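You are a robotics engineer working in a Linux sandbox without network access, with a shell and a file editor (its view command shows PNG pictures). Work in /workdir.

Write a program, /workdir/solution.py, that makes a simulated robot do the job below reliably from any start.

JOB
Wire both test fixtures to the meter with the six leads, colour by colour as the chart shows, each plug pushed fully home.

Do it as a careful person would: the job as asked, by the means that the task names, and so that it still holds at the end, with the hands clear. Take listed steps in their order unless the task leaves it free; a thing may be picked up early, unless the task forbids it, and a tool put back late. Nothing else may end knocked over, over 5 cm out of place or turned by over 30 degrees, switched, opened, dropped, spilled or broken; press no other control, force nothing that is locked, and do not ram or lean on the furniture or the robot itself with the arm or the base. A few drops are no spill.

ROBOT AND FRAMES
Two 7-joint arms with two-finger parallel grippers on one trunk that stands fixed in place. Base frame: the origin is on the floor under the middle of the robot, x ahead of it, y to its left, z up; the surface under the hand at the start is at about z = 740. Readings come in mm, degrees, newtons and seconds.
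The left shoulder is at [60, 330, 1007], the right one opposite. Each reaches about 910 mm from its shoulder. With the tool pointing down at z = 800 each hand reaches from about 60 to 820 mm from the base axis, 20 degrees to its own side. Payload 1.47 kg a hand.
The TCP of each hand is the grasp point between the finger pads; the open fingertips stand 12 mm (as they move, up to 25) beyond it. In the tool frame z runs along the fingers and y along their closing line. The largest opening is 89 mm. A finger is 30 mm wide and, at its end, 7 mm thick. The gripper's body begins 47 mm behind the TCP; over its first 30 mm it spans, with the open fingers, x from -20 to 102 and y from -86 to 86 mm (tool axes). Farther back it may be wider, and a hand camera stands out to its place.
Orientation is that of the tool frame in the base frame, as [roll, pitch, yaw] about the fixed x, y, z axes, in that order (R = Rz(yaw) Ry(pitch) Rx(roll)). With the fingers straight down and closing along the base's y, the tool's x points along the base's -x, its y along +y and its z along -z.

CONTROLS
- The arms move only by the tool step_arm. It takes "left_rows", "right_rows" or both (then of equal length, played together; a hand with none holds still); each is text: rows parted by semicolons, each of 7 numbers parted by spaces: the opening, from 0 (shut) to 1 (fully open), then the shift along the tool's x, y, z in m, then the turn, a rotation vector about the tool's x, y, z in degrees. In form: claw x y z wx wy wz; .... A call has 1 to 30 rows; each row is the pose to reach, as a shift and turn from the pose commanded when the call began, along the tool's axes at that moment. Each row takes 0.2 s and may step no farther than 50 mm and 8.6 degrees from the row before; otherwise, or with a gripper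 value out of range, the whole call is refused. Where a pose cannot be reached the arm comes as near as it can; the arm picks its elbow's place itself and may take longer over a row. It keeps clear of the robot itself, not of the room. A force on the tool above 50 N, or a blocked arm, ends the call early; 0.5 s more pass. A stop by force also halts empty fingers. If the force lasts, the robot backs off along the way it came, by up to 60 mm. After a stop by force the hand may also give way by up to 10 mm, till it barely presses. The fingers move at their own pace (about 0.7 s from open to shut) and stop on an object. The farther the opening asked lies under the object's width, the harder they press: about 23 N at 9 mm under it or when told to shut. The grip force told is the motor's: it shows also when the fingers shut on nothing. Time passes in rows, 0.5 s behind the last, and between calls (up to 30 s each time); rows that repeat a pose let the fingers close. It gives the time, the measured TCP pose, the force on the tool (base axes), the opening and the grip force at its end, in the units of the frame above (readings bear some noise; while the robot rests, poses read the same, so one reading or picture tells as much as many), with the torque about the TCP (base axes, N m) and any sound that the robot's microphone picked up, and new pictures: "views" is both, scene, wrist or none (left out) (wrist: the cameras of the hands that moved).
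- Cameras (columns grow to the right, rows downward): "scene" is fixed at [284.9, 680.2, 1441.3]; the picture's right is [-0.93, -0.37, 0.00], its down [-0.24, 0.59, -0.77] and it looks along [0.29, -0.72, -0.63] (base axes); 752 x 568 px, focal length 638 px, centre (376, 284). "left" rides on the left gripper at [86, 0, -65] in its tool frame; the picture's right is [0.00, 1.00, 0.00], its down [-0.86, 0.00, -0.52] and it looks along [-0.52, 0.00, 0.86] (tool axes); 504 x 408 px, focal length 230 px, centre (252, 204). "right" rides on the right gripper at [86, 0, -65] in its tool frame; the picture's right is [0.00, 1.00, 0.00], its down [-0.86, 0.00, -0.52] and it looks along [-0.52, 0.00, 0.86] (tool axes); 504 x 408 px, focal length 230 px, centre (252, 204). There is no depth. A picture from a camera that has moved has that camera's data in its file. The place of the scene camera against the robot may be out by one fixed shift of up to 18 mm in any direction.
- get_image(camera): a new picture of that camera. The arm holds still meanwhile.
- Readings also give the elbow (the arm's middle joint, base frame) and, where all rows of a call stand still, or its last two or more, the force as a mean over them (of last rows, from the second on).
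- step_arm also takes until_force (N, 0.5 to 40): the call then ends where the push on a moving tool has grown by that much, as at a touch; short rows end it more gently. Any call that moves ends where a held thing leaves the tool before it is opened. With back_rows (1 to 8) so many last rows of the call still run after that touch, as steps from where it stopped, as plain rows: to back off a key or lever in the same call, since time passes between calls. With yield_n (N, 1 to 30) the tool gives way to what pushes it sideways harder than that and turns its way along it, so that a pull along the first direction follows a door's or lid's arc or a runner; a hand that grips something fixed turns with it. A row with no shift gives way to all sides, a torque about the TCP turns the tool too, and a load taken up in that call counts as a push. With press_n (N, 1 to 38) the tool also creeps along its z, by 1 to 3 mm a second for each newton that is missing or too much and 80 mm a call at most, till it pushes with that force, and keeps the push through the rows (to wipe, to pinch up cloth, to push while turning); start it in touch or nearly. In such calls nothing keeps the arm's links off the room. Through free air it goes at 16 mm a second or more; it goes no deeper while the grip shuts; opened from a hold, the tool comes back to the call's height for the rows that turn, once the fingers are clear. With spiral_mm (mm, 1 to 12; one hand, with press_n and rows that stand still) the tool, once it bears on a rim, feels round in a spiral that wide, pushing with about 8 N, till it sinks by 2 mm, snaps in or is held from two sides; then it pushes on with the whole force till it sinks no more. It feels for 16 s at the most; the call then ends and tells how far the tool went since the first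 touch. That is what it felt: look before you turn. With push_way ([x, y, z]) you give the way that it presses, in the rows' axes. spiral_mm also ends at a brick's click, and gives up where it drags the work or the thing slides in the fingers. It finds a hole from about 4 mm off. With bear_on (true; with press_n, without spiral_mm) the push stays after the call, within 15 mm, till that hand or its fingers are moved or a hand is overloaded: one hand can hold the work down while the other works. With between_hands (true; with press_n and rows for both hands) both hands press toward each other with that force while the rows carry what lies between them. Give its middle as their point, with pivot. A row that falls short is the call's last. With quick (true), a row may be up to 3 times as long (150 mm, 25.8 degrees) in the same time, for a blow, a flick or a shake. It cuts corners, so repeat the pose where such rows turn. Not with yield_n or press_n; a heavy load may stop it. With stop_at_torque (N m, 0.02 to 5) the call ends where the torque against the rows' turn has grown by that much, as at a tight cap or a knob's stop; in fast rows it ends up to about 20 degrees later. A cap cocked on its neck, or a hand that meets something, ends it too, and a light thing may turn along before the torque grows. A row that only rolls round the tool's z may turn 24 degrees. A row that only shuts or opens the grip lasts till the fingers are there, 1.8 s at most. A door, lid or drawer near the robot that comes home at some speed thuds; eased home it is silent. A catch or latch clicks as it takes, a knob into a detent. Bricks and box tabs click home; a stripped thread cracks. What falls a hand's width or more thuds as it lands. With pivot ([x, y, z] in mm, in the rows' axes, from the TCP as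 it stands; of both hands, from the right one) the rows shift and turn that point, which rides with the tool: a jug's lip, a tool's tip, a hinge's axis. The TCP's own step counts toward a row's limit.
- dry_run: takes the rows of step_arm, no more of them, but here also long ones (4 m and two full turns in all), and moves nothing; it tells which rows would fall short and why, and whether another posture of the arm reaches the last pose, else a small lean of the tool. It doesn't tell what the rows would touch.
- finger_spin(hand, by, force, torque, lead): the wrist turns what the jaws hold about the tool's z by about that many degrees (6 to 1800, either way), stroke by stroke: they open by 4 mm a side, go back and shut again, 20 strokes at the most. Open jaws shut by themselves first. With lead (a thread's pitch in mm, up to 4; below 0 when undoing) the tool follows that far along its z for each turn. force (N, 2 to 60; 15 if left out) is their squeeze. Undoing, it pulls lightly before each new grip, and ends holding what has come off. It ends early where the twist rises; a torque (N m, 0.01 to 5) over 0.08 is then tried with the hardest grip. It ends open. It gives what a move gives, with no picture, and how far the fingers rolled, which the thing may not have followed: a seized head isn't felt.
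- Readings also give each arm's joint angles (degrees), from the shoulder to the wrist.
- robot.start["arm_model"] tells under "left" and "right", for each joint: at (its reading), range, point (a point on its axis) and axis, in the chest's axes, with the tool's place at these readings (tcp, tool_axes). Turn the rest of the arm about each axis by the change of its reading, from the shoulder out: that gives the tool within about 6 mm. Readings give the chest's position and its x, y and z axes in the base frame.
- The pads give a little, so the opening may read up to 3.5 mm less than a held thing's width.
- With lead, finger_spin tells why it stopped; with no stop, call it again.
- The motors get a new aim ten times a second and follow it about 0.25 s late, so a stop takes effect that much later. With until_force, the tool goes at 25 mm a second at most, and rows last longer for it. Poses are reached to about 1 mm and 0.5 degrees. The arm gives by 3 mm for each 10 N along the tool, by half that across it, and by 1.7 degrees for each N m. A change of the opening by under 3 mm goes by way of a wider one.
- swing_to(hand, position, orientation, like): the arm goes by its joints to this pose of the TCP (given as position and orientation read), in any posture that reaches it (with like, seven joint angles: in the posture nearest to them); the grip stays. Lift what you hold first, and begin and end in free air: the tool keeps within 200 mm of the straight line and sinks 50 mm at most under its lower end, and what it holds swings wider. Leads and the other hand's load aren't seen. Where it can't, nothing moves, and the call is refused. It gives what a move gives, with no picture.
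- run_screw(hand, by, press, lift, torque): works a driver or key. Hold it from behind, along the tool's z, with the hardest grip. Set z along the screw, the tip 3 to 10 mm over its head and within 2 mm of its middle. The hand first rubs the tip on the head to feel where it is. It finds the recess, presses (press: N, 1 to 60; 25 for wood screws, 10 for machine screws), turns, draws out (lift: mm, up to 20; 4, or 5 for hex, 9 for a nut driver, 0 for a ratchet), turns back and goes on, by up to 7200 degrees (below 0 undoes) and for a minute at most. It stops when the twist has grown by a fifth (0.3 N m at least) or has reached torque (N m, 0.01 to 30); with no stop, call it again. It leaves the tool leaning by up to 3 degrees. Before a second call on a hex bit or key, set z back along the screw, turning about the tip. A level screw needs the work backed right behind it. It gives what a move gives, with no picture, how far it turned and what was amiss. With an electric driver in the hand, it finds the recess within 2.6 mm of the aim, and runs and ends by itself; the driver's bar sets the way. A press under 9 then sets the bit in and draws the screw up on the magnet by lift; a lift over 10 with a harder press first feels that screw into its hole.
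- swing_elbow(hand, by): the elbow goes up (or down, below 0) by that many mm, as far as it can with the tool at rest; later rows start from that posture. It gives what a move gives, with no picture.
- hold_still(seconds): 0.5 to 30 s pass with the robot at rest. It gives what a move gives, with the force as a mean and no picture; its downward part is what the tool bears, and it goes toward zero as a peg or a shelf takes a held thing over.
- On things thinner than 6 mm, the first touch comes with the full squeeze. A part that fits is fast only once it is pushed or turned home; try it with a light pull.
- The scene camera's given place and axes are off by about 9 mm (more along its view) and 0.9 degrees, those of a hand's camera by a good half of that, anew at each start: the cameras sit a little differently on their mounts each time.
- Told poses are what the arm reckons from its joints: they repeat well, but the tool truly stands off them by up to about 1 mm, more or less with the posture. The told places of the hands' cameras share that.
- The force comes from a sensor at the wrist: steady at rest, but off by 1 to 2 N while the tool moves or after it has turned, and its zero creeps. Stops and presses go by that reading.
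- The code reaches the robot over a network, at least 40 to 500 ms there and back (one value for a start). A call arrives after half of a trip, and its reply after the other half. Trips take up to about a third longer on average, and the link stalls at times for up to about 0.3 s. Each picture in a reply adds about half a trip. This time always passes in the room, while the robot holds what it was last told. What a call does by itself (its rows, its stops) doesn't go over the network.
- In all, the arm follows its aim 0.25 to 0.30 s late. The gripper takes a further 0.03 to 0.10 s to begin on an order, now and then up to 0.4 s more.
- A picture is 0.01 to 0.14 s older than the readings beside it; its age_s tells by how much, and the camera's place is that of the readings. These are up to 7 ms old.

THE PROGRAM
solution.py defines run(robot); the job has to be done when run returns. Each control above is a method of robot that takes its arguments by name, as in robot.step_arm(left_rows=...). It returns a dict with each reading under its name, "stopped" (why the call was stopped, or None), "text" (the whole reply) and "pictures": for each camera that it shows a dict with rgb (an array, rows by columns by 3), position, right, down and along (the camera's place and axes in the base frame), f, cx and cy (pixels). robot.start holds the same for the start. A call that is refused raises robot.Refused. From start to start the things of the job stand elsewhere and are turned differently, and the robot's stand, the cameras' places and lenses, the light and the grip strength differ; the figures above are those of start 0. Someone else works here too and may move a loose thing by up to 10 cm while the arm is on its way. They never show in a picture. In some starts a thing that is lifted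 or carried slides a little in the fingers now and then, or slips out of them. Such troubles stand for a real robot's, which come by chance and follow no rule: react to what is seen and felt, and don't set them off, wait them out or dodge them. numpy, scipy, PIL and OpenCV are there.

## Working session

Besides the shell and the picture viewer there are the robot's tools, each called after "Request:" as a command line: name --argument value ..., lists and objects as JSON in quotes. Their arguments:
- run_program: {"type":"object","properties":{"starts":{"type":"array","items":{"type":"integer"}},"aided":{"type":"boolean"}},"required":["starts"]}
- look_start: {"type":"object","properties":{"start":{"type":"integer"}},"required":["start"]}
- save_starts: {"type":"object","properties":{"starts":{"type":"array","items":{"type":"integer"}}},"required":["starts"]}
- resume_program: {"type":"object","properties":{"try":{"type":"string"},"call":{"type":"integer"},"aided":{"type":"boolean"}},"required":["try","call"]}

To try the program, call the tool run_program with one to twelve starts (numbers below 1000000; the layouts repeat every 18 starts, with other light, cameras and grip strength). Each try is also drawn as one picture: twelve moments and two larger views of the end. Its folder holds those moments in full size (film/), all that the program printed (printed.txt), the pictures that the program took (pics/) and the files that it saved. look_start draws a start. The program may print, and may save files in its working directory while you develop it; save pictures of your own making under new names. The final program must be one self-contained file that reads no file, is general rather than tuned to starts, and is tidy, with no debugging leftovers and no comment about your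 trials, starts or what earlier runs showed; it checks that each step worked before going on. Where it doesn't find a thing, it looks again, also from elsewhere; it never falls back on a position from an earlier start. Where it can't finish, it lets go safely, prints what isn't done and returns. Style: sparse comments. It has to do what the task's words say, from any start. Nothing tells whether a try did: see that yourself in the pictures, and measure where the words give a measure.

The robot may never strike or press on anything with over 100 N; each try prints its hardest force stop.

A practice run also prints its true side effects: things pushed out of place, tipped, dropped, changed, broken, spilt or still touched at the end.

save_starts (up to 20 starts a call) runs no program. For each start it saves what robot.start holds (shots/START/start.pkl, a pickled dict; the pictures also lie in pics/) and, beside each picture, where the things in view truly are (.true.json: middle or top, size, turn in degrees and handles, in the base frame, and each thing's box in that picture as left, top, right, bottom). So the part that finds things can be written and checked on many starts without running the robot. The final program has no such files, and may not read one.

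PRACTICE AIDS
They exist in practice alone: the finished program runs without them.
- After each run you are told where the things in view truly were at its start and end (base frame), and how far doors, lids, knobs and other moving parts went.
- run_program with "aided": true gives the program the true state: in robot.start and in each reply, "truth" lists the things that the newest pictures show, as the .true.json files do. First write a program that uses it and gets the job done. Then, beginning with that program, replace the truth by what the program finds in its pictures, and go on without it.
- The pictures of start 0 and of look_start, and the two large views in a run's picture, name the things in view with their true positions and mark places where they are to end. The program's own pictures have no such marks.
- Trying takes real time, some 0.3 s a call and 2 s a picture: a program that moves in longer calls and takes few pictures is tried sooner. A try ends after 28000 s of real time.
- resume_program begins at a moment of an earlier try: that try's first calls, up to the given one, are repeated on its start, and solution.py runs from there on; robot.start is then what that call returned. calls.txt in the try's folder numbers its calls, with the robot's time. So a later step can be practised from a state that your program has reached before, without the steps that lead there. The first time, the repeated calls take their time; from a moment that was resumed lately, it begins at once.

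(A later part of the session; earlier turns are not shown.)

View /workdir/runs/032_start113/film/11_241s.png

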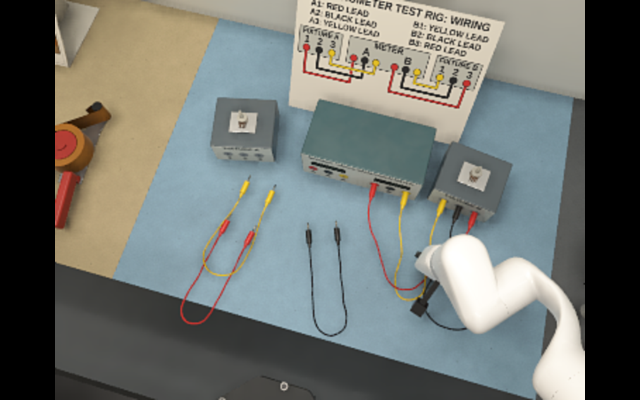

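```bash
cd /workdir && wc -l src/*.py && cat src/f_bench.py
```

```text
  117 src/a_head.py
  162 src/b_rig.py
  257 src/c_plug.py
  137 src/d_cable.py
  191 src/e_hand.py
  279 src/f_bench.py
  563 src/g_job.py
   59 src/z_debug.py
 1765 total


# ---------------------------------------------------------------- the bench and the order of work

NIP_BEHIND_SHOULDER = 18.5
GRIP_TILTS = (6, 10, 14, 18)
# The hand's bulk in the tool frame: all of it when open, and the fingers when about to grip.
OPEN_HAND, FINGERS = (np.array([(x, y, z) for z, half, back in levels for x in np.linspace(-18, back, 4)
                                for y in np.linspace(-half, half, 7)])
                      for levels in (((24, 50, 15), (-10, 60, 15), (-47, 78, 102)), ((24, 18, 15), (-10, 30, 15))))


@dataclass(eq=False)
class Socket:
    side: str
    box: str
    index: int
    colour: str
    filled: bool = False
    home: bool = False

    def seat(self, box):
        """A plug that is home in this socket."""
        return Plug(self.colour, box.sockets()[self.index], box.yaw)

    def __str__(self):
        place = f"meter {self.side}" if self.box == "meter" else f"fixture {self.side}{self.index + 1}"
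        return f"{self.colour} plug at {place}"


@dataclass
class Hold:
    """A grip on a lead, turned by skew against it; stretch is the lead's line from there to the plug."""
    hand: Hand
    pose: Pose
    skew: float
    stretch: np.ndarray = None

    @property
    def on_cable(self):
        return self.stretch is not None and self.length > BARREL

    @property
    def opening(self):
        return OPENING - 6 * self.on_cable + abs(self.skew) / 2

    @property
    def along(self):
        return self.pose.yaw - self.skew

    @property
    def length(self):
        return (len(self.stretch) - 1) * TRACE_STEP

    @property
    def stiff(self):
        return self.length < 80


def grip_pose(hand, plug, tilt, skew=0.0, lean=0.0):
    below = (BARREL_R - FINGER_HALF * np.sin(np.radians(tilt))) * heading(plug.yaw + 90, lean - 90)
    return Pose(plug.at(-NIP_BEHIND_SHOULDER) + below, hand.own_yaw(plug.yaw + skew), tilt, lean)


def room_for(room, plug):
    return room.around(plug.at(-NIP_BEHIND_SHOULDER), plug.yaw, NIP_BEHIND_SHOULDER + PIN)


class Bench:
    """The cases, their sockets, and what the hands can do among them."""

    def __init__(self, hands):
        self.hands = hands
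        self.boxes = {}
        self.sockets = []
        for first, side in ((0, "A"), (3, "B")):
            self.sockets += [Socket(side, side, k, colour) for k, colour in enumerate(FIXTURE_COLOURS[side])]
            self.sockets += [Socket(side, "meter", first + k, colour) for k, colour in enumerate(METER_COLOURS)]

    def pair(self, side, colour):
        return [s for s in self.sockets if (s.side, s.colour) == (side, colour)]

    def open_colours(self, side):
        """The colours that remain to be wired on this side, and can be."""
        empty = {colour: [s for s in self.pair(side, colour) if not s.filled] for colour in COLOURS}
        return [colour for colour, sockets in empty.items() if sockets and all(map(self.within_reach, sockets))]

    def box(self, name, hand):
        """A case as the given hand measures it."""
        box = hand.boxes.get(name, self.boxes[name])
        return Box(name, at_height(box.centre, hand.table + SOCKET_HEIGHT), box.yaw)

    def follow_box(self, name, hand, view):
        """A case as this view shows it; takes note if it has slid."""
        new = old = self.box(name, hand)
        with contextlib.suppress(Setback):
            new = find_again(view, old)
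        LOG("    %sbox" % ("!" * int(flat_distance(new.centre, old.centre) > 1)), name, new.centre - old.centre, "%.1f" % (new.yaw - old.yaw))  # DEBUG
        change = np.abs(new.sockets() - old.sockets()).max()
        if change > 4:
            self.boxes[name] = new
            for other in self.hands.values():
                other.boxes.pop(name, None)
        elif change > 1.2:
            hand.boxes[name] = new
        return new

    def seat(self, socket, hand=None):
        return socket.seat(self.box(socket.box, hand or self.hands[socket.side]))

    def lean(self, socket):
        """The lean that keeps the hand off the meter at a fixture's socket close beside it."""
        if socket.box == "meter":
            return 0.0
        near = self.boxes["meter"].distance(self.seat(socket).at(-np.arange(10, 90, 5))).min()
        return -self.hands[socket.side].sign * np.interp(near, [55, 85], [18, 0])

    def seat_pose(self, hand, socket, tilt):
        return grip_pose(hand, self.seat(socket, hand), tilt, lean=self.lean(socket))

    def within_reach(self, socket):
        return any(hand.can_take(self.seat_pose(hand, socket, tilt))
                   for hand in self.hands.values() if not hand.jammed for tilt in GRIP_TILTS)

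    def seated(self):
        return [self.seat(socket) for socket in self.sockets if socket.filled]

    def plan(self, hand, reach):
        solids = [box.corners(4) for box in self.boxes.values()]
        solids += [solid for plug in self.seated() for solid in plug.solids(2.5)[1:3]]
        return Plan(hand.look(), hand.table + BARREL_R, solids, reach)

    def clearance(self, points):
        return min([float(np.min(box.distance(points))) for box in self.boxes.values()], default=0.0)

    def before_cases(self, point):
        meter = self.boxes["meter"]
        offset = meter.centre - point
        return 0 < offset @ heading(meter.yaw) < 300 and abs(offset @ heading(meter.yaw + 90)) < 450

    def admits(self, hand, pose):
        """Whether the hand can stand on the table in this pose, clear of the cases and of plugs that are home."""
        if hand.jammed or not hand.can_take(pose) or hand.fell_short_near(pose):
            return False
        whole, fingers = (pose.tcp + hull @ pose.axes.T for hull in (OPEN_HAND, FINGERS))
        return self.clearance(whole) > 3 and all(
            gap(fingers, plug.at(np.linspace(0, -BARREL - TAIL, 6))) > BARREL_R + 2 for plug in self.seated())

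    def way(self, plug, socket, hands=None):
        """The hold for taking the plug straight to the socket, or None."""
        options = [(hand, tilt, skew) for hand in hands or self.hands.values() for tilt in GRIP_TILTS
                   if hand.can_take(self.seat_pose(hand, socket, tilt)) for skew in (0, -12, 12, -24, 24, -36, 36)]
        own = self.hands[socket.side]
        for hand, tilt, skew in sorted(options, key=lambda o: 9 * (o[0] is not own) + o[1] + abs(o[2])):
            pose = grip_pose(hand, plug, tilt, skew)
            if self.admits(hand, pose):
                return Hold(hand, pose, skew)
        return None

    def entry(self, hold, room, side_cost, behind, aside):
        """The nearest place where the fingers can come down freely, to sweep from there to the hold; or None."""
        pose, steps = hold.pose, lattice((heading(0), -behind, 54, 3), (heading(90), -aside, aside, 3))
        steps = steps[np.argsort(np.abs(steps) @ [1, side_cost, 0])]
        shifts = Rotation.from_euler("z", hold.along, degrees=True).apply(steps)
        gaps = room.around(pose.nip + shifts, pose.yaw, opening=hold.opening)
        free = shifts[gaps > np.minimum(np.linalg.norm(shifts, axis=1) / 6, 2)]
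        return next((entry for entry in map(pose.shifted, free) if self.admits(hold.hand, entry)), None)

    def holds(self, plug, cable):
        """The ways to take hold of a lead, from its plug backward."""
        line = spaced([plug.at(-NIP_BEHIND_SHOULDER + 2 * TRACE_STEP), *cable])
        for hand, k in itertools.product(self.hands.values(), (2, 3, *range(11, len(line) - 2))):
            middle, along = line[k - 2:k + 3].mean(axis=0), yaw_of(line[k - 2] - line[k + 2])
            for skew, turn, tilt in itertools.product((0, -24, 24, -48, 48), (0, 180), (1, 6, 14)):
                pose = Pose(at_height(middle, hand.table + FINGER_HALF * np.sin(np.radians(tilt))),
                            hand.own_yaw(along + turn + skew), tilt)
                if self.admits(hand, pose):
                    yield Hold(hand, pose, skew, line[k:1:-1])
                    break

    def pulls(self, plug, hold):
        """Where a hold can be taken, the nearest first, and how the plug should lie then."""
        shifts = np.array([length * heading(yaw) for length in range(50, 240, 15) for yaw in range(0, 360, 10)])
        if hold.stiff:
            for spot in plug.middle + shifts:
                turn = np.clip(wrap(yaw_of(spot - plug.at(-CABLE / 2)) - plug.yaw), -60, 60)
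                nip = spot + Rotation.from_euler("z", turn, degrees=True).apply(hold.pose.nip - plug.middle)
                yield Pose(nip, hold.pose.yaw + turn, hold.pose.tilt), Plug.around(plug.colour, spot, plug.yaw + turn)
        else:
            joints = np.linspace(0, len(hold.stretch) - 1, round(hold.length / 50) + 1).astype(int)
            *_, leaders, ends = trail(hold.stretch[joints], shifts[:, :2])
            for shift, leader, end in zip(shifts, leaders, ends):
                spot = at_height(end, plug.middle[2])
                yield hold.pose.shifted(shift), Plug.around(plug.colour, spot, yaw_of(end - leader))

    def best_pull(self, room, plug, socket, hold, bound):
        """The cost, if below the bound, and the goal of the pull that leaves the plug freest and easiest to take."""
        anchors = [self.seat(s).at(-BARREL) for s in self.pair(socket.side, socket.colour) if s.filled]
        best = None
        for goal, moved in self.pulls(plug, hold):
            pull = flat_distance(goal.nip, hold.pose.nip)
            cost = (pull + 2 * max((moved.middle - plug.middle) @ heading(plug.yaw), 0)) / 60
            if (cost > bound or flat_distance(moved.middle, plug.middle) < 45 or self.clearance(moved.middle) < 50
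                    or any(flat_distance(goal.nip, anchor) > CABLE - 20 - hold.length for anchor in anchors)):
                continue
            crossings = room.around(np.linspace(hold.pose.nip, goal.nip, 12)[3:], goal.yaw, opening=0) < 0
            cost += (np.interp(room_for(room, moved), [-1, 3, 14], [6, 2, 0]) + (moved.yaw / 45) ** 2
                     + np.maximum.accumulate(crossings).mean() * pull / 20)
            if cost < bound and self.before_cases(goal.nip) and self.admits(hold.hand, goal):
                ways = [self.way(Plug.around(plug.colour, moved.middle, moved.yaw + spring), socket)
                        for spring in (-10, 10)]
                cost += sum(abs(way.skew) / 24 if way else 3 for way in ways)
                if cost < bound:
                    bound, best = cost, goal
        return bound, best


@dataclass(eq=False)
class Stage:
    """How a lead lies, its seated plugs, and the moves open to it: (plug, socket, next stage, cost)."""
    line: np.ndarray
    seated: list
    moves: list

    def hindrance(self, plug):
        """How much this lead is in the way of taking a plug of another."""
        beneath = sum(ramp(flat_distance(plug.at(PIN), seat.at(-BARREL)), 30, 18) for seat in self.seated)
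        return crowding(plug, self.line) + beneath


def crowding(plug, line):
    near = gap(plug.spine[:5:2], line)
    return 0.7 * ramp(near, 26, 17) + 0.3 * ramp(near, 50, 20)


def first_stage(bench, side, plan, plugs):
    """The ways to finish one lead, from its loose plugs."""
    sockets = bench.pair(side, plugs[0].colour)
    empty = [s for s in sockets if not s.filled]
    seats, seated = list(map(bench.seat, sockets)), [bench.seat(s) for s in sockets if s.filled]
    halves = [course(plan, end) for end in plugs + seated]

    def effort(plug, socket):
        way = bench.way(plug, socket)
        return abs(plug.yaw) / 300 + (0.15 * (way.hand is not bench.hands[side]) + abs(way.skew) / 50 if way else 1.3)

    done = Stage(lie(*seats, False)[0], seats, [])
    moves = []
    for (k, plug), socket in itertools.product(enumerate(plugs), empty):
        cost, after = effort(plug, socket) + sum(crowding(plug, h) for h in halves if h is not halves[k]), done
        if len(plugs) == 2:
            mate, last = plugs[1 - k], empty[1 - empty.index(socket)]
            seat = bench.seat(socket)
            line, turned_mate = lie(seat, mate, True)
            crossed = (plug.middle - mate.middle) @ (seat.shoulder - bench.seat(last).shoulder) < 0
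            passes_mate = ramp((seat.middle - mate.middle)[1] * np.sign((plug.middle - mate.middle)[1]), 25, -15)
            cost += max(1.3 * crossed, 0.4 * passes_mate) + ramp(flat_distance(seat.middle, mate.middle), 260, 380)
            later = (effort(turned_mate, last) + 2 * (not bench.way(mate, last))
                     + crowding(turned_mate, line[:len(line) // 2]))
            after = Stage(line, [seat], [(turned_mate, last, done, later)])
        moves.append((plug, socket, after, cost))
    return Stage(np.concatenate(halves), seated, moves)


def best_move(stages, penalty):
    """The first move of the order in which the fewest plugs get covered by leads before their turn."""
    def options(state):
        for k, stage in enumerate(state):
            others = state[:k] + state[k + 1:]
            for plug, socket, after, cost in stage.moves:
                cost += sum(other.hindrance(plug) + 0.04 * (len(other.moves) == 1) for other in others)
                yield cost + rest(state[:k] + (after,) + state[k + 1:]), plug, socket

    @functools.lru_cache(maxsize=None)
    def rest(state):
        return min((option[0] for option in options(state)), default=0.0)

    LOG("  plan", " ".join("%s%.0f>%s%d:%.2f" % (p.colour[0], p.middle[1], s.box[0], s.index, c) for c, p, s in sorted(options(tuple(stages)), key=lambda o: o[0])[:4]))  # DEBUG
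    return min(options(tuple(stages)), key=lambda option: option[0] + penalty(option[1]))[1:]
```

```bash
cd /workdir && cat src/g_job.py
```

```text
# ---------------------------------------------------------------- the job

HOVER_HEIGHT, CARRY_HEIGHT, OVER_CASES = 55.0, 60.0, 150.0
STANDOFF, HOME_WITHIN = 14.0, 0.75
# The middle of the space that is searched for the meter.
ROUGH_METER = np.array([650.0, -60.0, ROUGH_TABLE_Z + SOCKET_HEIGHT])
SURVEY_OFFSETS = ((0, 0, 0), (0, 120, 0), (0, -120, 0), (90, 0, 0), (-70, 0, 0))
# Camera places for finding the leads: before the meter, toward the side in work, over the table.
VIEWPOINTS = ((245, 185, 320), (230, 60, 290), (230, 310, 290), (300, 150, 340), (150, 330, 320), (245, -90, 320))
# Attempts at one plug, in turn: sweep in (cost of a step aside, reach behind and aside), or None to draw it elsewhere.
ATTEMPTS = ((2.5, 36, 18), None, (10.0, 54, 18), None, (0.5, 66, 36), None)


@dataclass
class Held:
    """A plug in the fingers: its shoulder in the tool frame, and the tool's tilt at which it lies level."""
    colour: str
    shoulder: np.ndarray
    tilt: float

    @staticmethod
    def of(plug, hand):
        return Held(plug.colour, (plug.shoulder - hand.tcp) @ hand.axes, hand.pose.tilt - plug.pitch)

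    def plug(self, hand):
        return Plug(self.colour, hand.tcp + hand.axes @ self.shoulder, hand.pose.yaw, hand.pose.tilt - self.tilt)

    def pose(self, tip, yaw, lean):
        axes = tool_axes(yaw, self.tilt, lean)
        return Pose(tip - PIN * heading(yaw) + axes @ (FINGER_REACH * UP - self.shoulder), yaw, self.tilt, lean)


def own_axes(plug):
    """Forward and sideways, as fit_outline takes them."""
    return np.array([[*heading(plug.yaw), 0, 0], [*heading(plug.yaw + 90), 0, 0]])


class Job:
    def __init__(self, robot):
        self.failures = (Setback, robot.Refused)
        self.hands = {"A": Hand(robot, "left"), "B": Hand(robot, "right")}
        self.bench = Bench(self.hands)
        self.active = None
        self.taken_from = None
        self.own_ends, self.foreign_ends = defaultdict(list), defaultdict(list)
        self.missed = []
        DBG['job'] = self  # DEBUG

    def travel(self, hand, goal, opening=None):
        start = hand.pose
        near = self.bench.clearance(np.linspace(start.nip, goal.nip, 20))
        z = hand.table + (OVER_CASES if near < 100 else CARRY_HEIGHT + 10)
        if start.nip[2] < hand.table + HOVER_HEIGHT - 10:
            hand.move(start.at_height(hand.table + CARRY_HEIGHT), step=20)
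        via = [pose.at_height(z) for pose in (hand.pose, goal) if pose.nip[2] < z - 2]
        hand.move(*via, goal, opening=opening, step=45, settle=1)

    def go_aloft(self, hand, pose):
        """Goes to a pose high over the table and takes up a free posture there."""
        with contextlib.suppress(Setback):
            self.travel(hand, pose, FULL_OPEN)
        if hand.pose.nip[2] < hand.table + OVER_CASES:
            raise Setback("the hand did not come clear")
        if not (hand.is_at(pose) and hand.elbow_is_out):
            hand.swing(pose)

    def park(self, hand):
        self.go_aloft(hand, Pose(np.array([380.0, hand.sign * 400.0, hand.table + 290]), hand.sign * 30.0, 0.0))

    def stand_ready(self, hand):
        meter = self.bench.boxes["meter"].centre if self.bench.boxes else ROUGH_METER
        nip = at_height(meter + [-170, hand.sign * 120, 0], hand.table + 220)
        self.go_aloft(hand, hand.within_reach(Pose(nip, 0.0, 0.0)))

    def use(self, hand):
        if self.active is not hand:
            for other in self.hands.values():
                if other is not hand:
                    self.park(other)
            self.active = hand
            self.stand_ready(hand)

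    def measure(self, name, offset):
        """Finds the meter and one fixture, and measures them together with that side's camera mount."""
        hand, known = self.hands[name], self.bench.boxes
        self.use(hand)
        middle = ROUGH_METER + offset
        if known:
            middle[1] += known["meter"].centre[1] - ROUGH_METER[1]
        self.travel(hand, camera_pose(middle + [-370, hand.sign * 130, 180], 0.0, 30.0), FULL_OPEN)
        views = [hand.look()]
        meter = find_panel(views[0], "meter", middle, 150, 220, np.arange(-12, 13, 4))
        known.setdefault("meter", meter)
        ahead, aside = heading(meter.yaw), hand.sign * heading(meter.yaw + 90)
        viewpoint = meter.centre + 190 * aside - 250 * ahead + 120 * UP + offset / 3
        self.travel(hand, camera_pose(viewpoint, meter.yaw, 32.0))
        views.append(hand.look())
        span, yaws = 70 + np.linalg.norm(offset) / 2, meter.yaw + np.arange(-36, 37, 6)
        fixture = find_panel(views[1], name, meter.centre + (200 + span) * aside, span, span, yaws)
        boxes = {"meter": meter, name: fixture}

        def fit(search, share):
            sightings = [(v, n, find_rings(v.remount(hand.mount), b, search)) for v in views for n, b in boxes.items()]
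            seen = {box: {index for _, n, rings in sightings if n == box for index in rings} for box in boxes}
            if any(len(seen[n]) < share * len(b.offsets) for n, b in boxes.items()):
                raise Setback("too few sockets were seen")
            mount, fitted, miss = adjust([s for s in sightings if s[2]], boxes, hand.mount)
            LOG("  fit", [len(s[2]) for s in sightings], mount, [np.r_[b.centre, b.yaw] for b in fitted.values()], "%.2f" % miss)  # DEBUG
            if miss > 0.8:
                raise Setback("the views of the sockets disagree")
            hand.mount = mount
            boxes.update(fitted)

        fit(search=12, share=0.5)
        half = boxes["meter"].centre + 2 * PITCH * aside
        for target, yaw, tilt in ((half, meter.yaw - hand.sign * 25, 25), (half, meter.yaw + hand.sign * 10, 6),
                                  (boxes[name].centre, boxes[name].yaw + hand.sign * 30, 25),
                                  (boxes[name].centre, boxes[name].yaw, 6)):
            back, high = (190, 110) if tilt > 10 else (150, 145)
            hand.move(hand.within_reach(camera_pose(target - back * heading(yaw) + high * UP, yaw, tilt)), settle=1)
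            views.append(hand.look())
        fit(search=7, share=1.0)
        hand.boxes = boxes
        hand.table = boxes["meter"].centre[2] - SOCKET_HEIGHT
        known.update(boxes)
        for k, v in enumerate(views): KEEP("survey%d" % k, v, hand)  # DEBUG

    def survey(self, name):
        for offset in SURVEY_OFFSETS:
            try:
                return self.measure(name, np.array(offset))
            except self.failures as failure:
                print(f"Looking for the meter and fixture {name} again: {failure}")
                self.recover()
        raise Setback(f"the meter or fixture {name} was not found")

    def overview(self, side, before, aside, height):
        own, meter = self.hands[side], self.bench.boxes["meter"]
        hand = min(self.hands.values(), key=lambda hand: (hand.jammed, hand is not own))
        self.use(hand)
        position = at_height(meter.centre - before * heading(meter.yaw) + own.sign * aside * heading(meter.yaw + 90),
                             hand.table + height)
        yaw = hand.sign * max(0.0, hand.sign * yaw_of(position + [86, 0, 0] - hand.shoulder) - 15)
        self.go_aloft(hand, hand.within_reach(camera_pose(position, yaw, -8.0)))
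        plan = self.bench.plan(hand, 380)
        KEEP("over", plan.view, hand, extra=[(p.colour, p.shoulder, p.yaw) for p in self.bench.seated()])  # DEBUG
        return plan

    def loose_ends(self, side, colour, plan, seen):
        """The loose plugs of the lead that belongs to this side, as far as the plan shows them."""
        plugs = [p for p in seen if p.colour == colour and p.score + trace(plan, p, 100)[1] > 1.35]
        LOG("  seen", " ".join("%s(%.0f,%.0f,%.0f|%.2f)" % (p.colour[0], *p.middle[:2], p.yaw, p.score) for p in plugs))  # DEBUG
        filled = [s for s in self.bench.pair(side, colour) if s.filled]
        count = sum(not s.filled for s in self.bench.sockets if s.colour == colour)
        if filled and plugs:
            ends = self.other_end(plan, filled[0], plugs, only_one_left=count == 1)
        else:
            ends = sorted(plugs[:count], key=lambda p: -self.hands[side].sign * p.middle[1])[:2]
            if len(ends) == 2 and not joined(plan, *ends):
                LOG("  !not joined")  # DEBUG
                return ends[:1]
        if ends:
            others = [p for p in plugs[:count] if p.score > 0.7 and all(p is not end for end in ends)]
            self.own_ends[side, colour] = ends
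            self.foreign_ends[side, colour] = (others + self.foreign_ends[side, colour])[:4]
        return ends

    def other_end(self, plan, socket, plugs, only_one_left):
        """The plug that ends the lead in this socket, if its cable and what was seen before agree on one."""
        own, others = (known[socket.side, socket.colour] for known in (self.own_ends, self.foreign_ends))
        support = links(plan, self.bench.seat(socket), plugs)
        LOG("  links", np.round(support * 100))  # DEBUG
        support += [only_one_left * p.score for p in plugs]
        memory = np.array([0.15 * nearness(p, own, 60) - 0.25 * nearness(p, others, 36) for p in plugs])
        best = np.argmax(np.maximum(support, LINKED) + memory)
        return [plugs[best]] if support[best] + memory[best] > LINKED else []

    def find_leads(self, side):
        """For each colour still to be wired here, the plan that shows its lead best and the loose plugs."""
        wanted = {c: sum(not s.filled for s in self.bench.pair(side, c)) for c in self.bench.open_colours(side)}
        found, best = {}, dict.fromkeys(wanted, 0.0)
        for looks, viewpoint in enumerate(VIEWPOINTS):
            plan = self.overview(side, *viewpoint)
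            seen = plan.plugs()
            for colour in list(wanted):
                plugs = self.loose_ends(side, colour, plan, seen)
                worth = sum(1 + plug.score for plug in plugs)
                if worth > best[colour]:
                    found[colour], best[colour] = (plan, plugs), worth
                if len(plugs) == wanted[colour] and (looks or all(plug.score > 0.7 for plug in plugs)):
                    del wanted[colour]
            if not wanted:
                return found
        plan = self.overview(side, *VIEWPOINTS[0])
        seated = [self.bench.seat(s) for colour in wanted for s in self.bench.pair(side, colour) if s.filled]
        return found or {plug.colour: (plan, [far_end(plan, plug)]) for plug in seated}

    def locate(self, hand, plug):
        """Finds the plug anew from close by; gives it and the room around it."""
        plan = self.bench.plan(hand, 190)
        near = [p for p in plan.plugs(plug.middle) if p.colour == plug.colour and p.score > 0.5]
        KEEP("hover", plan.view, hand, near[0] if near else plug, [(p.colour, p.shoulder, p.yaw) for p in self.bench.seated()])  # DEBUG
        if not near:
            raise Setback("the plug is no longer there")
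        plug = min(near, key=lambda p: flat_distance(p.middle, plug.middle) - 40 * p.score)
        plug = fit_outline(plan.view, plug, np.eye(5)[[0, 1, 3]], [3, 3, 8], 2.0)
        CHECK("hover", plug)  # DEBUG
        return plug, Room(plan, plug, self.bench.seated(), 120)

    def touch_down(self, hold, pose):
        """Lowers the fingers onto the table; beside a plug that was often missed they may stand on a cable."""
        hand = hold.hand
        if not hand.feel(pose.shifted(-5 * UP), force=4):
            raise Setback("the table was not felt")
        height = hand.pose.nip[2] - pose.nip[2]
        LOG("    touch at %.1f" % height)  # DEBUG
        if height > hand.felt_table + (2.2 if hold.on_cable or self.misses_at(hold.pose.nip) < 2 else 5):
            raise Setback("the fingers came down on something")
        if height < hand.felt_table + 1.5:
            hand.felt_table = (hand.felt_table + 2 * height) / 3
            hand.move(pose.shifted((height + 0.8) * UP))

    def sweep_in(self, hold, entry):
        """Comes down at the entry, goes over to the lead's line and along it, pushing other cables aside."""
        hand, pose, ahead = hold.hand, hold.pose, heading(hold.along)
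        along = (entry.nip - pose.nip) @ ahead
        in_line, over = pose.shifted(along * ahead), (hand.felt_table + 2 * BARREL_R + 2) * UP
        hand.move(entry.shifted(52 * UP), opening=hold.opening, step=17, settle=2)
        if hand.feel(entry.shifted(over), force=5, step=10):
            raise Setback("the fingers came down on something")
        if flat_distance(entry.nip, in_line.nip) > 1 and hand.feel(in_line.shifted(over), force=5):
            raise Setback("a cable does not give way")
        self.touch_down(hold, in_line)
        if abs(along) > 1:
            if hand.feel(pose.at_height(hand.pose.nip[2] + 0.5), force=5):
                raise Setback("a cable does not give way")
            self.touch_down(hold, pose)

    def shut(self, hold):
        """Shuts the fingers. A plug is first held lightly and eased off the table, lest it wedge under them."""
        hand = hold.hand
        self.taken_from = hand.pose
        if not hold.on_cable:
            hand.set_opening(2 * BARREL_R - 2.5)
            LOG("    light %.1f" % hand.width, hand.force, hand.pose.nip - self.taken_from.nip)  # DEBUG
            if abs(hand.width - 2 * BARREL_R) > 1:
                raise Setback("the fingers did not close on the plug alone")
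            hand.move(hand.pose.shifted(3 * UP))
        hand.set_opening(0)
        LOG("    width %.1f" % hand.width)  # DEBUG
        if not (hand.width > 1 if hold.on_cable else hand.holds_plug):
            raise Setback("the fingers got no hold")

    def pick(self, hold, entry, room, colour):
        """Takes hold of a plug, draws it out from under other cables and lifts it; gives it as held."""
        hand, pose = hold.hand, hold.pose
        self.sweep_in(hold, entry)
        self.shut(hold)
        covered = room.around(entry.nip, entry.yaw, NIP_BEHIND_SHOULDER + PIN) < 0
        clear = entry.shifted(-22 * covered * heading(pose.yaw))
        if flat_distance(clear.nip, pose.nip) > 5 and self.bench.admits(hand, clear):
            hand.feel(clear.at_height(hand.pose.nip[2]), force=5, step=5)
            self.taken_from = hand.pose.at_height(self.taken_from.nip[2])
        for regrips_left in (2, 1, 0):
            plug = self.lift(hand, colour)
            excess = (plug.shoulder - hand.pose.nip) @ heading(plug.yaw) - NIP_BEHIND_SHOULDER
            if -5 < excess < 8:
                return Held.of(plug, hand)
            if regrips_left:
                self.regrip(hold, excess * heading(plug.yaw))
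        raise Setback("the plug sits badly in the fingers")

    def regrip(self, hold, slide):
        hand = hold.hand
        LOG("    !regrip", slide)  # DEBUG
        self.set_down(hand)
        hand.feel(hand.pose.shifted(slide), force=5)
        self.touch_down(hold, hand.pose.at_height(hold.pose.nip[2]))
        self.shut(hold)

    def lift(self, hand, colour):
        """Lifts the plug a little and gives it as it is seen to sit in the fingers."""
        hand.move(self.taken_from.shifted(22 * UP), step=11, settle=1)
        if not hand.holds_plug:
            raise Setback("the plug slipped out")
        view, pose = hand.look(), hand.pose
        ahead = heading(pose.yaw)
        z = hand.table + BARREL_R + pose.nip[2] - self.taken_from.nip[2]
        plug = Plug(colour, at_height(pose.nip + NIP_BEHIND_SHOULDER * ahead, z), pose.yaw)
        KEEP("grip", view, hand, plug)  # DEBUG
        plug = seek_outline(view, plug, lattice((ahead, -10, 14, 1), (heading(pose.yaw + 90), -1.5, 1.5, 0.5)))
        plug = fit_outline(view, plug, own_axes(plug), [2, 2], 2.0)
        CHECK("grip", plug)  # DEBUG
        if colour_of(view, plug) != colour:
            raise Setback("another lead is in the fingers")
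        return plug

    def carry(self, hand, goal):
        """Takes the held plug to the goal, low over the table and along the front of the cases."""
        z = hand.table + CARRY_HEIGHT
        back = -heading(self.bench.boxes["meter"].yaw)

        def in_front(pose):
            while self.bench.clearance(pose.nip) < 75:
                pose = pose.shifted(5 * back)
            return pose

        start, end = hand.pose.at_height(z), goal.at_height(z)
        lane = [start, *(in_front(start.toward(end, share)) for share in (0.0, 0.25, 0.5, 0.75, 1.0)), end]
        if not hand.draw(*lane, goal, force=8, step=22):
            LOG("    !caught", hand.pose.nip, hand.force)  # DEBUG
            raise Setback("the lead is caught")
        hand.move(goal, settle=1)

    def set_down(self, hand):
        hand.feel(hand.pose.at_height(self.taken_from.nip[2] + 0.5), force=4, step=5)
        hand.set_opening(hand.width + 8)
        self.taken_from = None

    def come_clear(self, hand):
        """Lifts the hand; if a cable hangs on the fingers, gives way toward its pull till it drops off."""
        z = hand.table + 200
        for _ in range(4):
            if hand.pose.nip[2] > z - 5 or not hand.feel(hand.pose.at_height(z), force=5, step=20):
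                return
            LOG("    !snagged", hand.pose.nip, hand.force)  # DEBUG
            hand.feel(hand.pose.shifted(30 * heading(yaw_of(hand.force))), force=8, step=10)
        raise Setback("a cable hangs on the fingers")

    def choose_hold(self, room, plug, socket):
        """The freest hold near the plug from which it can be drawn to a better place, and that hold's goal."""
        def cost(hold):
            pose = hold.pose
            return (hold.length / 50 + abs(pose.yaw) / 120 + pose.tilt / 6 + abs(hold.skew) / 20
                    + (hold.hand is not self.active) + 5 * self.misses_at(pose.nip, 28)
                    + np.interp(room.around(pose.nip, pose.yaw, opening=hold.opening), [-1, 2, 7], [13, 2, 0]))

        least, best = np.inf, None
        for hold in sorted(self.bench.holds(plug, room.cable), key=cost)[:30:3]:
            effort, goal = self.bench.best_pull(room, plug, socket, hold, least - cost(hold))
            if goal:
                least, best = cost(hold) + effort, (hold, goal)
        if not best:
            raise Setback("the lead can't be drawn anywhere")
        return best

    def shift(self, plan, plug, socket):
        """Draws a plug that can't be taken as it lies to a better place."""
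        room = Room(plan, plug, self.bench.seated(), 230)
        hold, goal = self.choose_hold(room, plug, socket)
        hand, pose = hold.hand, hold.pose
        LOG("    shift: %s hold %.0f behind, skew %d tilt %d room %.1f, by" % (hand.side, hold.length, hold.skew, pose.tilt, room.around(pose.nip, pose.yaw)), goal.nip - pose.nip, "yaw %.0f turn %.0f" % (pose.yaw, goal.yaw - pose.yaw))  # DEBUG
        self.missed.append(pose.nip)
        self.use(hand)
        self.travel(hand, pose.at_height(hand.table + HOVER_HEIGHT))
        self.sweep_in(hold, pose)
        self.shut(hold)
        KEEP("hold", hand.look(), hand)  # DEBUG
        lift = (20 if hold.stiff and room_for(room, plug) > 0 else 8) * UP
        hand.move(pose.shifted(lift))
        if not hand.draw(goal.shifted(lift), force=5, step=8):
            hand.feel(hand.pose.shifted(-20 * heading(yaw_of(goal.nip - pose.nip))), force=8, step=8)
        KEEP("drawn", hand.look(), hand)  # DEBUG
        self.set_down(hand)
        self.come_clear(hand)

    def sight(self, hand, held, socket, hole):
        """One look along the plug: where it now sits in the fingers, and where the hole is."""
        if not hand.holds_plug:
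            raise Setback("the plug slipped out")
        view, plug = hand.look(), held.plug(hand)
        KEEP("near", view, hand, plug, (hole, socket.box, socket.index))  # DEBUG
        CHECK("carried", plug)  # DEBUG
        axes = own_axes(plug)
        forward, sideways = axes[:, :3] @ (fit_outline(view, plug, axes, [3, 1], 2.5).shoulder - plug.shoulder)
        LOG("    %sslide %.1f %.1f width %.1f" % ("!" * int(abs(forward) > 2), forward, sideways, hand.width))  # DEBUG
        plug.shoulder = plug.shoulder + np.array([forward * (abs(forward) > 2), sideways]) @ axes[:, :3]
        ring_is_black = socket.box == "meter" and socket.colour == "black"
        found = find_hole(view, hole, self.bench.seat(socket, hand).yaw, ring_is_black)
        if found is None and not self.misses_at(hole):
            self.missed.append(hole)
            raise Setback("the hole was not seen")
        return Held.of(plug, hand), hole if found is None else found

    def insert(self, hand, held, socket):
        seat = self.bench.seat(socket, hand)
        hole, ahead, lean = seat.shoulder, heading(seat.yaw), self.bench.lean(socket)
        self.carry(hand, held.pose(hole - STANDOFF * ahead, seat.yaw, lean))
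        for rise in (0.4, 2.0, -1.4):
            held, hole = self.sight(hand, held, socket, hole)
            aim = held.pose(hole + rise * UP, seat.yaw, lean)
            hand.sounds = ""
            hand.move(aim.shifted(-7 * ahead), step=4)
            hand.feel(aim.shifted(-6 * ahead), aim.shifted(12 * ahead), force=8, step=2)
            depth = (held.plug(hand).at(PIN) - hole) @ ahead
            LOG("    %sprobe" % ("!" * int(depth < 10)), held.plug(hand).at(PIN) - hole, hand.force, "tilt %.0f" % held.tilt, hole - seat.shoulder, "lean %.0f" % lean)  # DEBUG
            if depth > 9.3 and hand.holds_plug:
                return self.push_home(hand, socket)
            hand.move(hand.pose.shifted(-(STANDOFF + depth) * ahead), step=6, settle=1)
        raise Setback("the pin did not find the hole")

    def push_home(self, hand, socket):
        """Pushes the held plug in till it snaps; if it doesn't, once more with a grip farther back."""
        seat = self.bench.seat(socket, hand)
        ahead = heading(seat.yaw)
        hand.feel(hand.pose.shifted(22 * ahead), force=16)
        LOG("    push", hand.pose.nip - self.bench.seat(socket, hand).shoulder, hand.force, hand.sounds)  # DEBUG
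        v = hand.look(); KEEP("pushed", v, hand, seat); LOG("    pushed out", stands_out(v, seat))  # DEBUG
        if "snap" not in hand.sounds and stands_out(hand.look(), seat, most=5) is None:
            raise Setback("the pin is not in the hole")
        socket.filled, self.taken_from = True, None
        hand.set_opening(OPENING)
        if "snap" not in hand.sounds:
            hand.move(hand.pose.shifted(-6 * ahead))
            hand.set_opening(0)
            hand.feel(hand.pose.shifted(15 * ahead), force=18)
            LOG("    !push again", hand.pose.nip - self.bench.seat(socket, hand).shoulder, hand.force, hand.sounds)  # DEBUG
            hand.set_opening(OPENING)
        clear = hand.pose.shifted(-24 * hand.axes[:, 2])
        hand.move(clear, clear.shifted(36 * UP - 22 * ahead), step=22)
        socket.home = "snap" in hand.sounds

    def misses_at(self, point, radius=18):
        return sum(flat_distance(point, other) < radius for other in self.missed)

    def connect(self, plan, plug, socket):
        """Takes a loose plug to its socket, or first to where it can be taken."""
        LOG("==", socket, plug.middle, plug.yaw)  # DEBUG
        hold = self.bench.way(plug, socket)
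        sweep = ATTEMPTS[self.misses_at(plug.middle) % len(ATTEMPTS)]
        if hold and sweep and plug.score:
            hand = hold.hand
            self.use(hand)
            self.travel(hand, hold.pose.at_height(hand.table + HOVER_HEIGHT), 0.9 * FULL_OPEN)
            plug, room = self.locate(hand, plug)
            hold = self.bench.way(plug, socket, [hand])
            entry = hold and self.bench.entry(hold, room, *sweep)
            LOG("    %s tilt %s skew %s room %.1f" % (hand.side, hold and hold.pose.tilt, hold and hold.skew, room_for(room, plug)), "entry", entry and (entry.nip - hold.pose.nip) @ own_axes(plug)[:, :3].T)  # DEBUG
            if entry:
                return self.insert(hand, self.pick(hold, entry, room, plug.colour), socket)
        self.shift(plan, plug, socket)

    def let_go(self):
        """Lays what the hand still holds back where it was taken from, or else right below."""
        hand = self.active
        if self.taken_from and hand.width > 1 and hand.pose.nip[2] > hand.table + 12:
            if flat_distance(hand.pose.nip, self.taken_from.nip) > 5:
                hand.feel(hand.pose.shifted(-20 * heading(hand.pose.yaw)), force=6, step=8)
                with contextlib.suppress(Setback):
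                    self.carry(hand, self.taken_from.shifted(15 * UP))
            self.set_down(hand)
        if hand.opening < 2 * BARREL_R:
            hand.set_opening(max(hand.width + 6, OPENING))
        self.taken_from = None

    def recover(self):
        if self.active:
            with contextlib.suppress(*self.failures):
                self.let_go()
                self.come_clear(self.active)
                self.stand_ready(self.active)

    def wire(self, side):
        for _ in range(18):
            if not self.bench.open_colours(side):
                return
            plug = None
            try:
                leads = self.find_leads(side)
                if not leads:
                    return
                plug, socket = best_move([first_stage(self.bench, side, *lead) for lead in leads.values()],
                                         lambda p: 0.45 * self.misses_at(p.middle))
                plan, _ = leads[plug.colour]
                self.connect(plan, plug, socket)
                if socket.home:
                    continue
            except self.failures as failure:
                LOG("    !SETBACK", failure)  # DEBUG
                KEEP("fail", self.active.look(), self.active)  # DEBUG
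                self.missed += [plug.middle] if plug else []
                self.recover()
            self.check(side)

    def check(self, side):
        for box in (side, "meter"):
            try:
                self.inspect(side, box)
            except self.failures as failure:
                print(f"Checking side {side}: {failure}")
                self.recover()

    def look_over(self, sockets, aside):
        """Looks down on a group of sockets; gives the hand and how far each plug stands out, or None."""
        own = self.hands[sockets[0].side]
        seat = self.bench.seat(sockets[1])
        position = seat.shoulder + aside * heading(seat.yaw + 90) + 150 * UP
        options = [(hand, camera_pose(position - (125 + 2 * tilt) * heading(seat.yaw), seat.yaw, tilt))
                   for hand in (own, *self.hands.values()) for tilt in (0, 8, 16)]
        feasible = ((hand, pose) for hand, pose in options if hand.can_take(pose) and not hand.jammed)
        hand, pose = next(feasible, options[2])
        self.use(hand)
        self.travel(hand, hand.within_reach(pose), FULL_OPEN)
        view = hand.look()
        KEEP("check", view, hand, extra=[(p.colour, p.shoulder, p.yaw) for p in (self.bench.seat(s, hand) for s in sockets)])  # DEBUG
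        box = self.bench.follow_box(sockets[0].box, hand, view)
        return hand, [stands_out(view, socket.seat(box)) for socket in sockets]

    def inspect(self, side, box):
        """Notes which plugs of a group are home, and pushes in those that stand out."""
        sockets = [s for s in self.bench.sockets if (s.side, s.box) == (side, box)]
        hand, gaps = self.look_over(sockets, 0)
        if any(socket.filled != (out is not None) for socket, out in zip(sockets, gaps)):
            hand, gaps = self.look_over(sockets, 25 * hand.sign)
        for socket, out in zip(sockets, gaps):
            if socket.filled != (out is not None) or (out or 0) > 0.7: LOG("    !check", socket, out)  # DEBUG
            socket.filled = out is not None
            socket.home = socket.filled and out < HOME_WITHIN
        for socket, out in zip(sockets, gaps):
            if socket.filled and not socket.home and not hand.jammed:
                self.press(hand, socket, out)

    def press(self, hand, socket, out):
        ahead = heading(self.bench.seat(socket, hand).yaw)
        poses = [self.bench.seat_pose(hand, socket, tilt).shifted(1.5 * UP - (out + 3) * ahead) for tilt in GRIP_TILTS]
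        pose = next(filter(hand.can_take, poses), poses[-1])
        self.travel(hand, pose.shifted(45 * UP - 20 * ahead), OPENING)
        hand.move(pose.shifted(-22 * pose.axes[:, 2]), step=12)
        if hand.feel(pose, force=4):
            raise Setback("the fingers came down on something")
        hand.sounds = ""
        hand.set_opening(0)
        self.push_home(hand, socket)

    def work(self):
        for side in "AB":
            self.survey(side)
        for _ in range(4):
            for side in "BA":
                self.wire(side)
            for side in "AB":
                self.check(side)
            if all(socket.home for socket in self.bench.sockets):
                return

    def run(self):
        try:
            self.work()
            for side in "BA": self.overview(side, *VIEWPOINTS[0])  # DEBUG
        except self.failures as failure:
            print(f"Stopped: {failure}")
        self.recover()
        with contextlib.suppress(*self.failures):
            self.park(self.active or self.hands["A"])
        left = [str(socket) for socket in self.bench.sockets if not socket.home]
        print("Not done: " + ", ".join(left) if left else "All twelve plugs are home.")


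def run(robot):
    robot = Spy(robot)  # DEBUG
    Job(robot).run()
```

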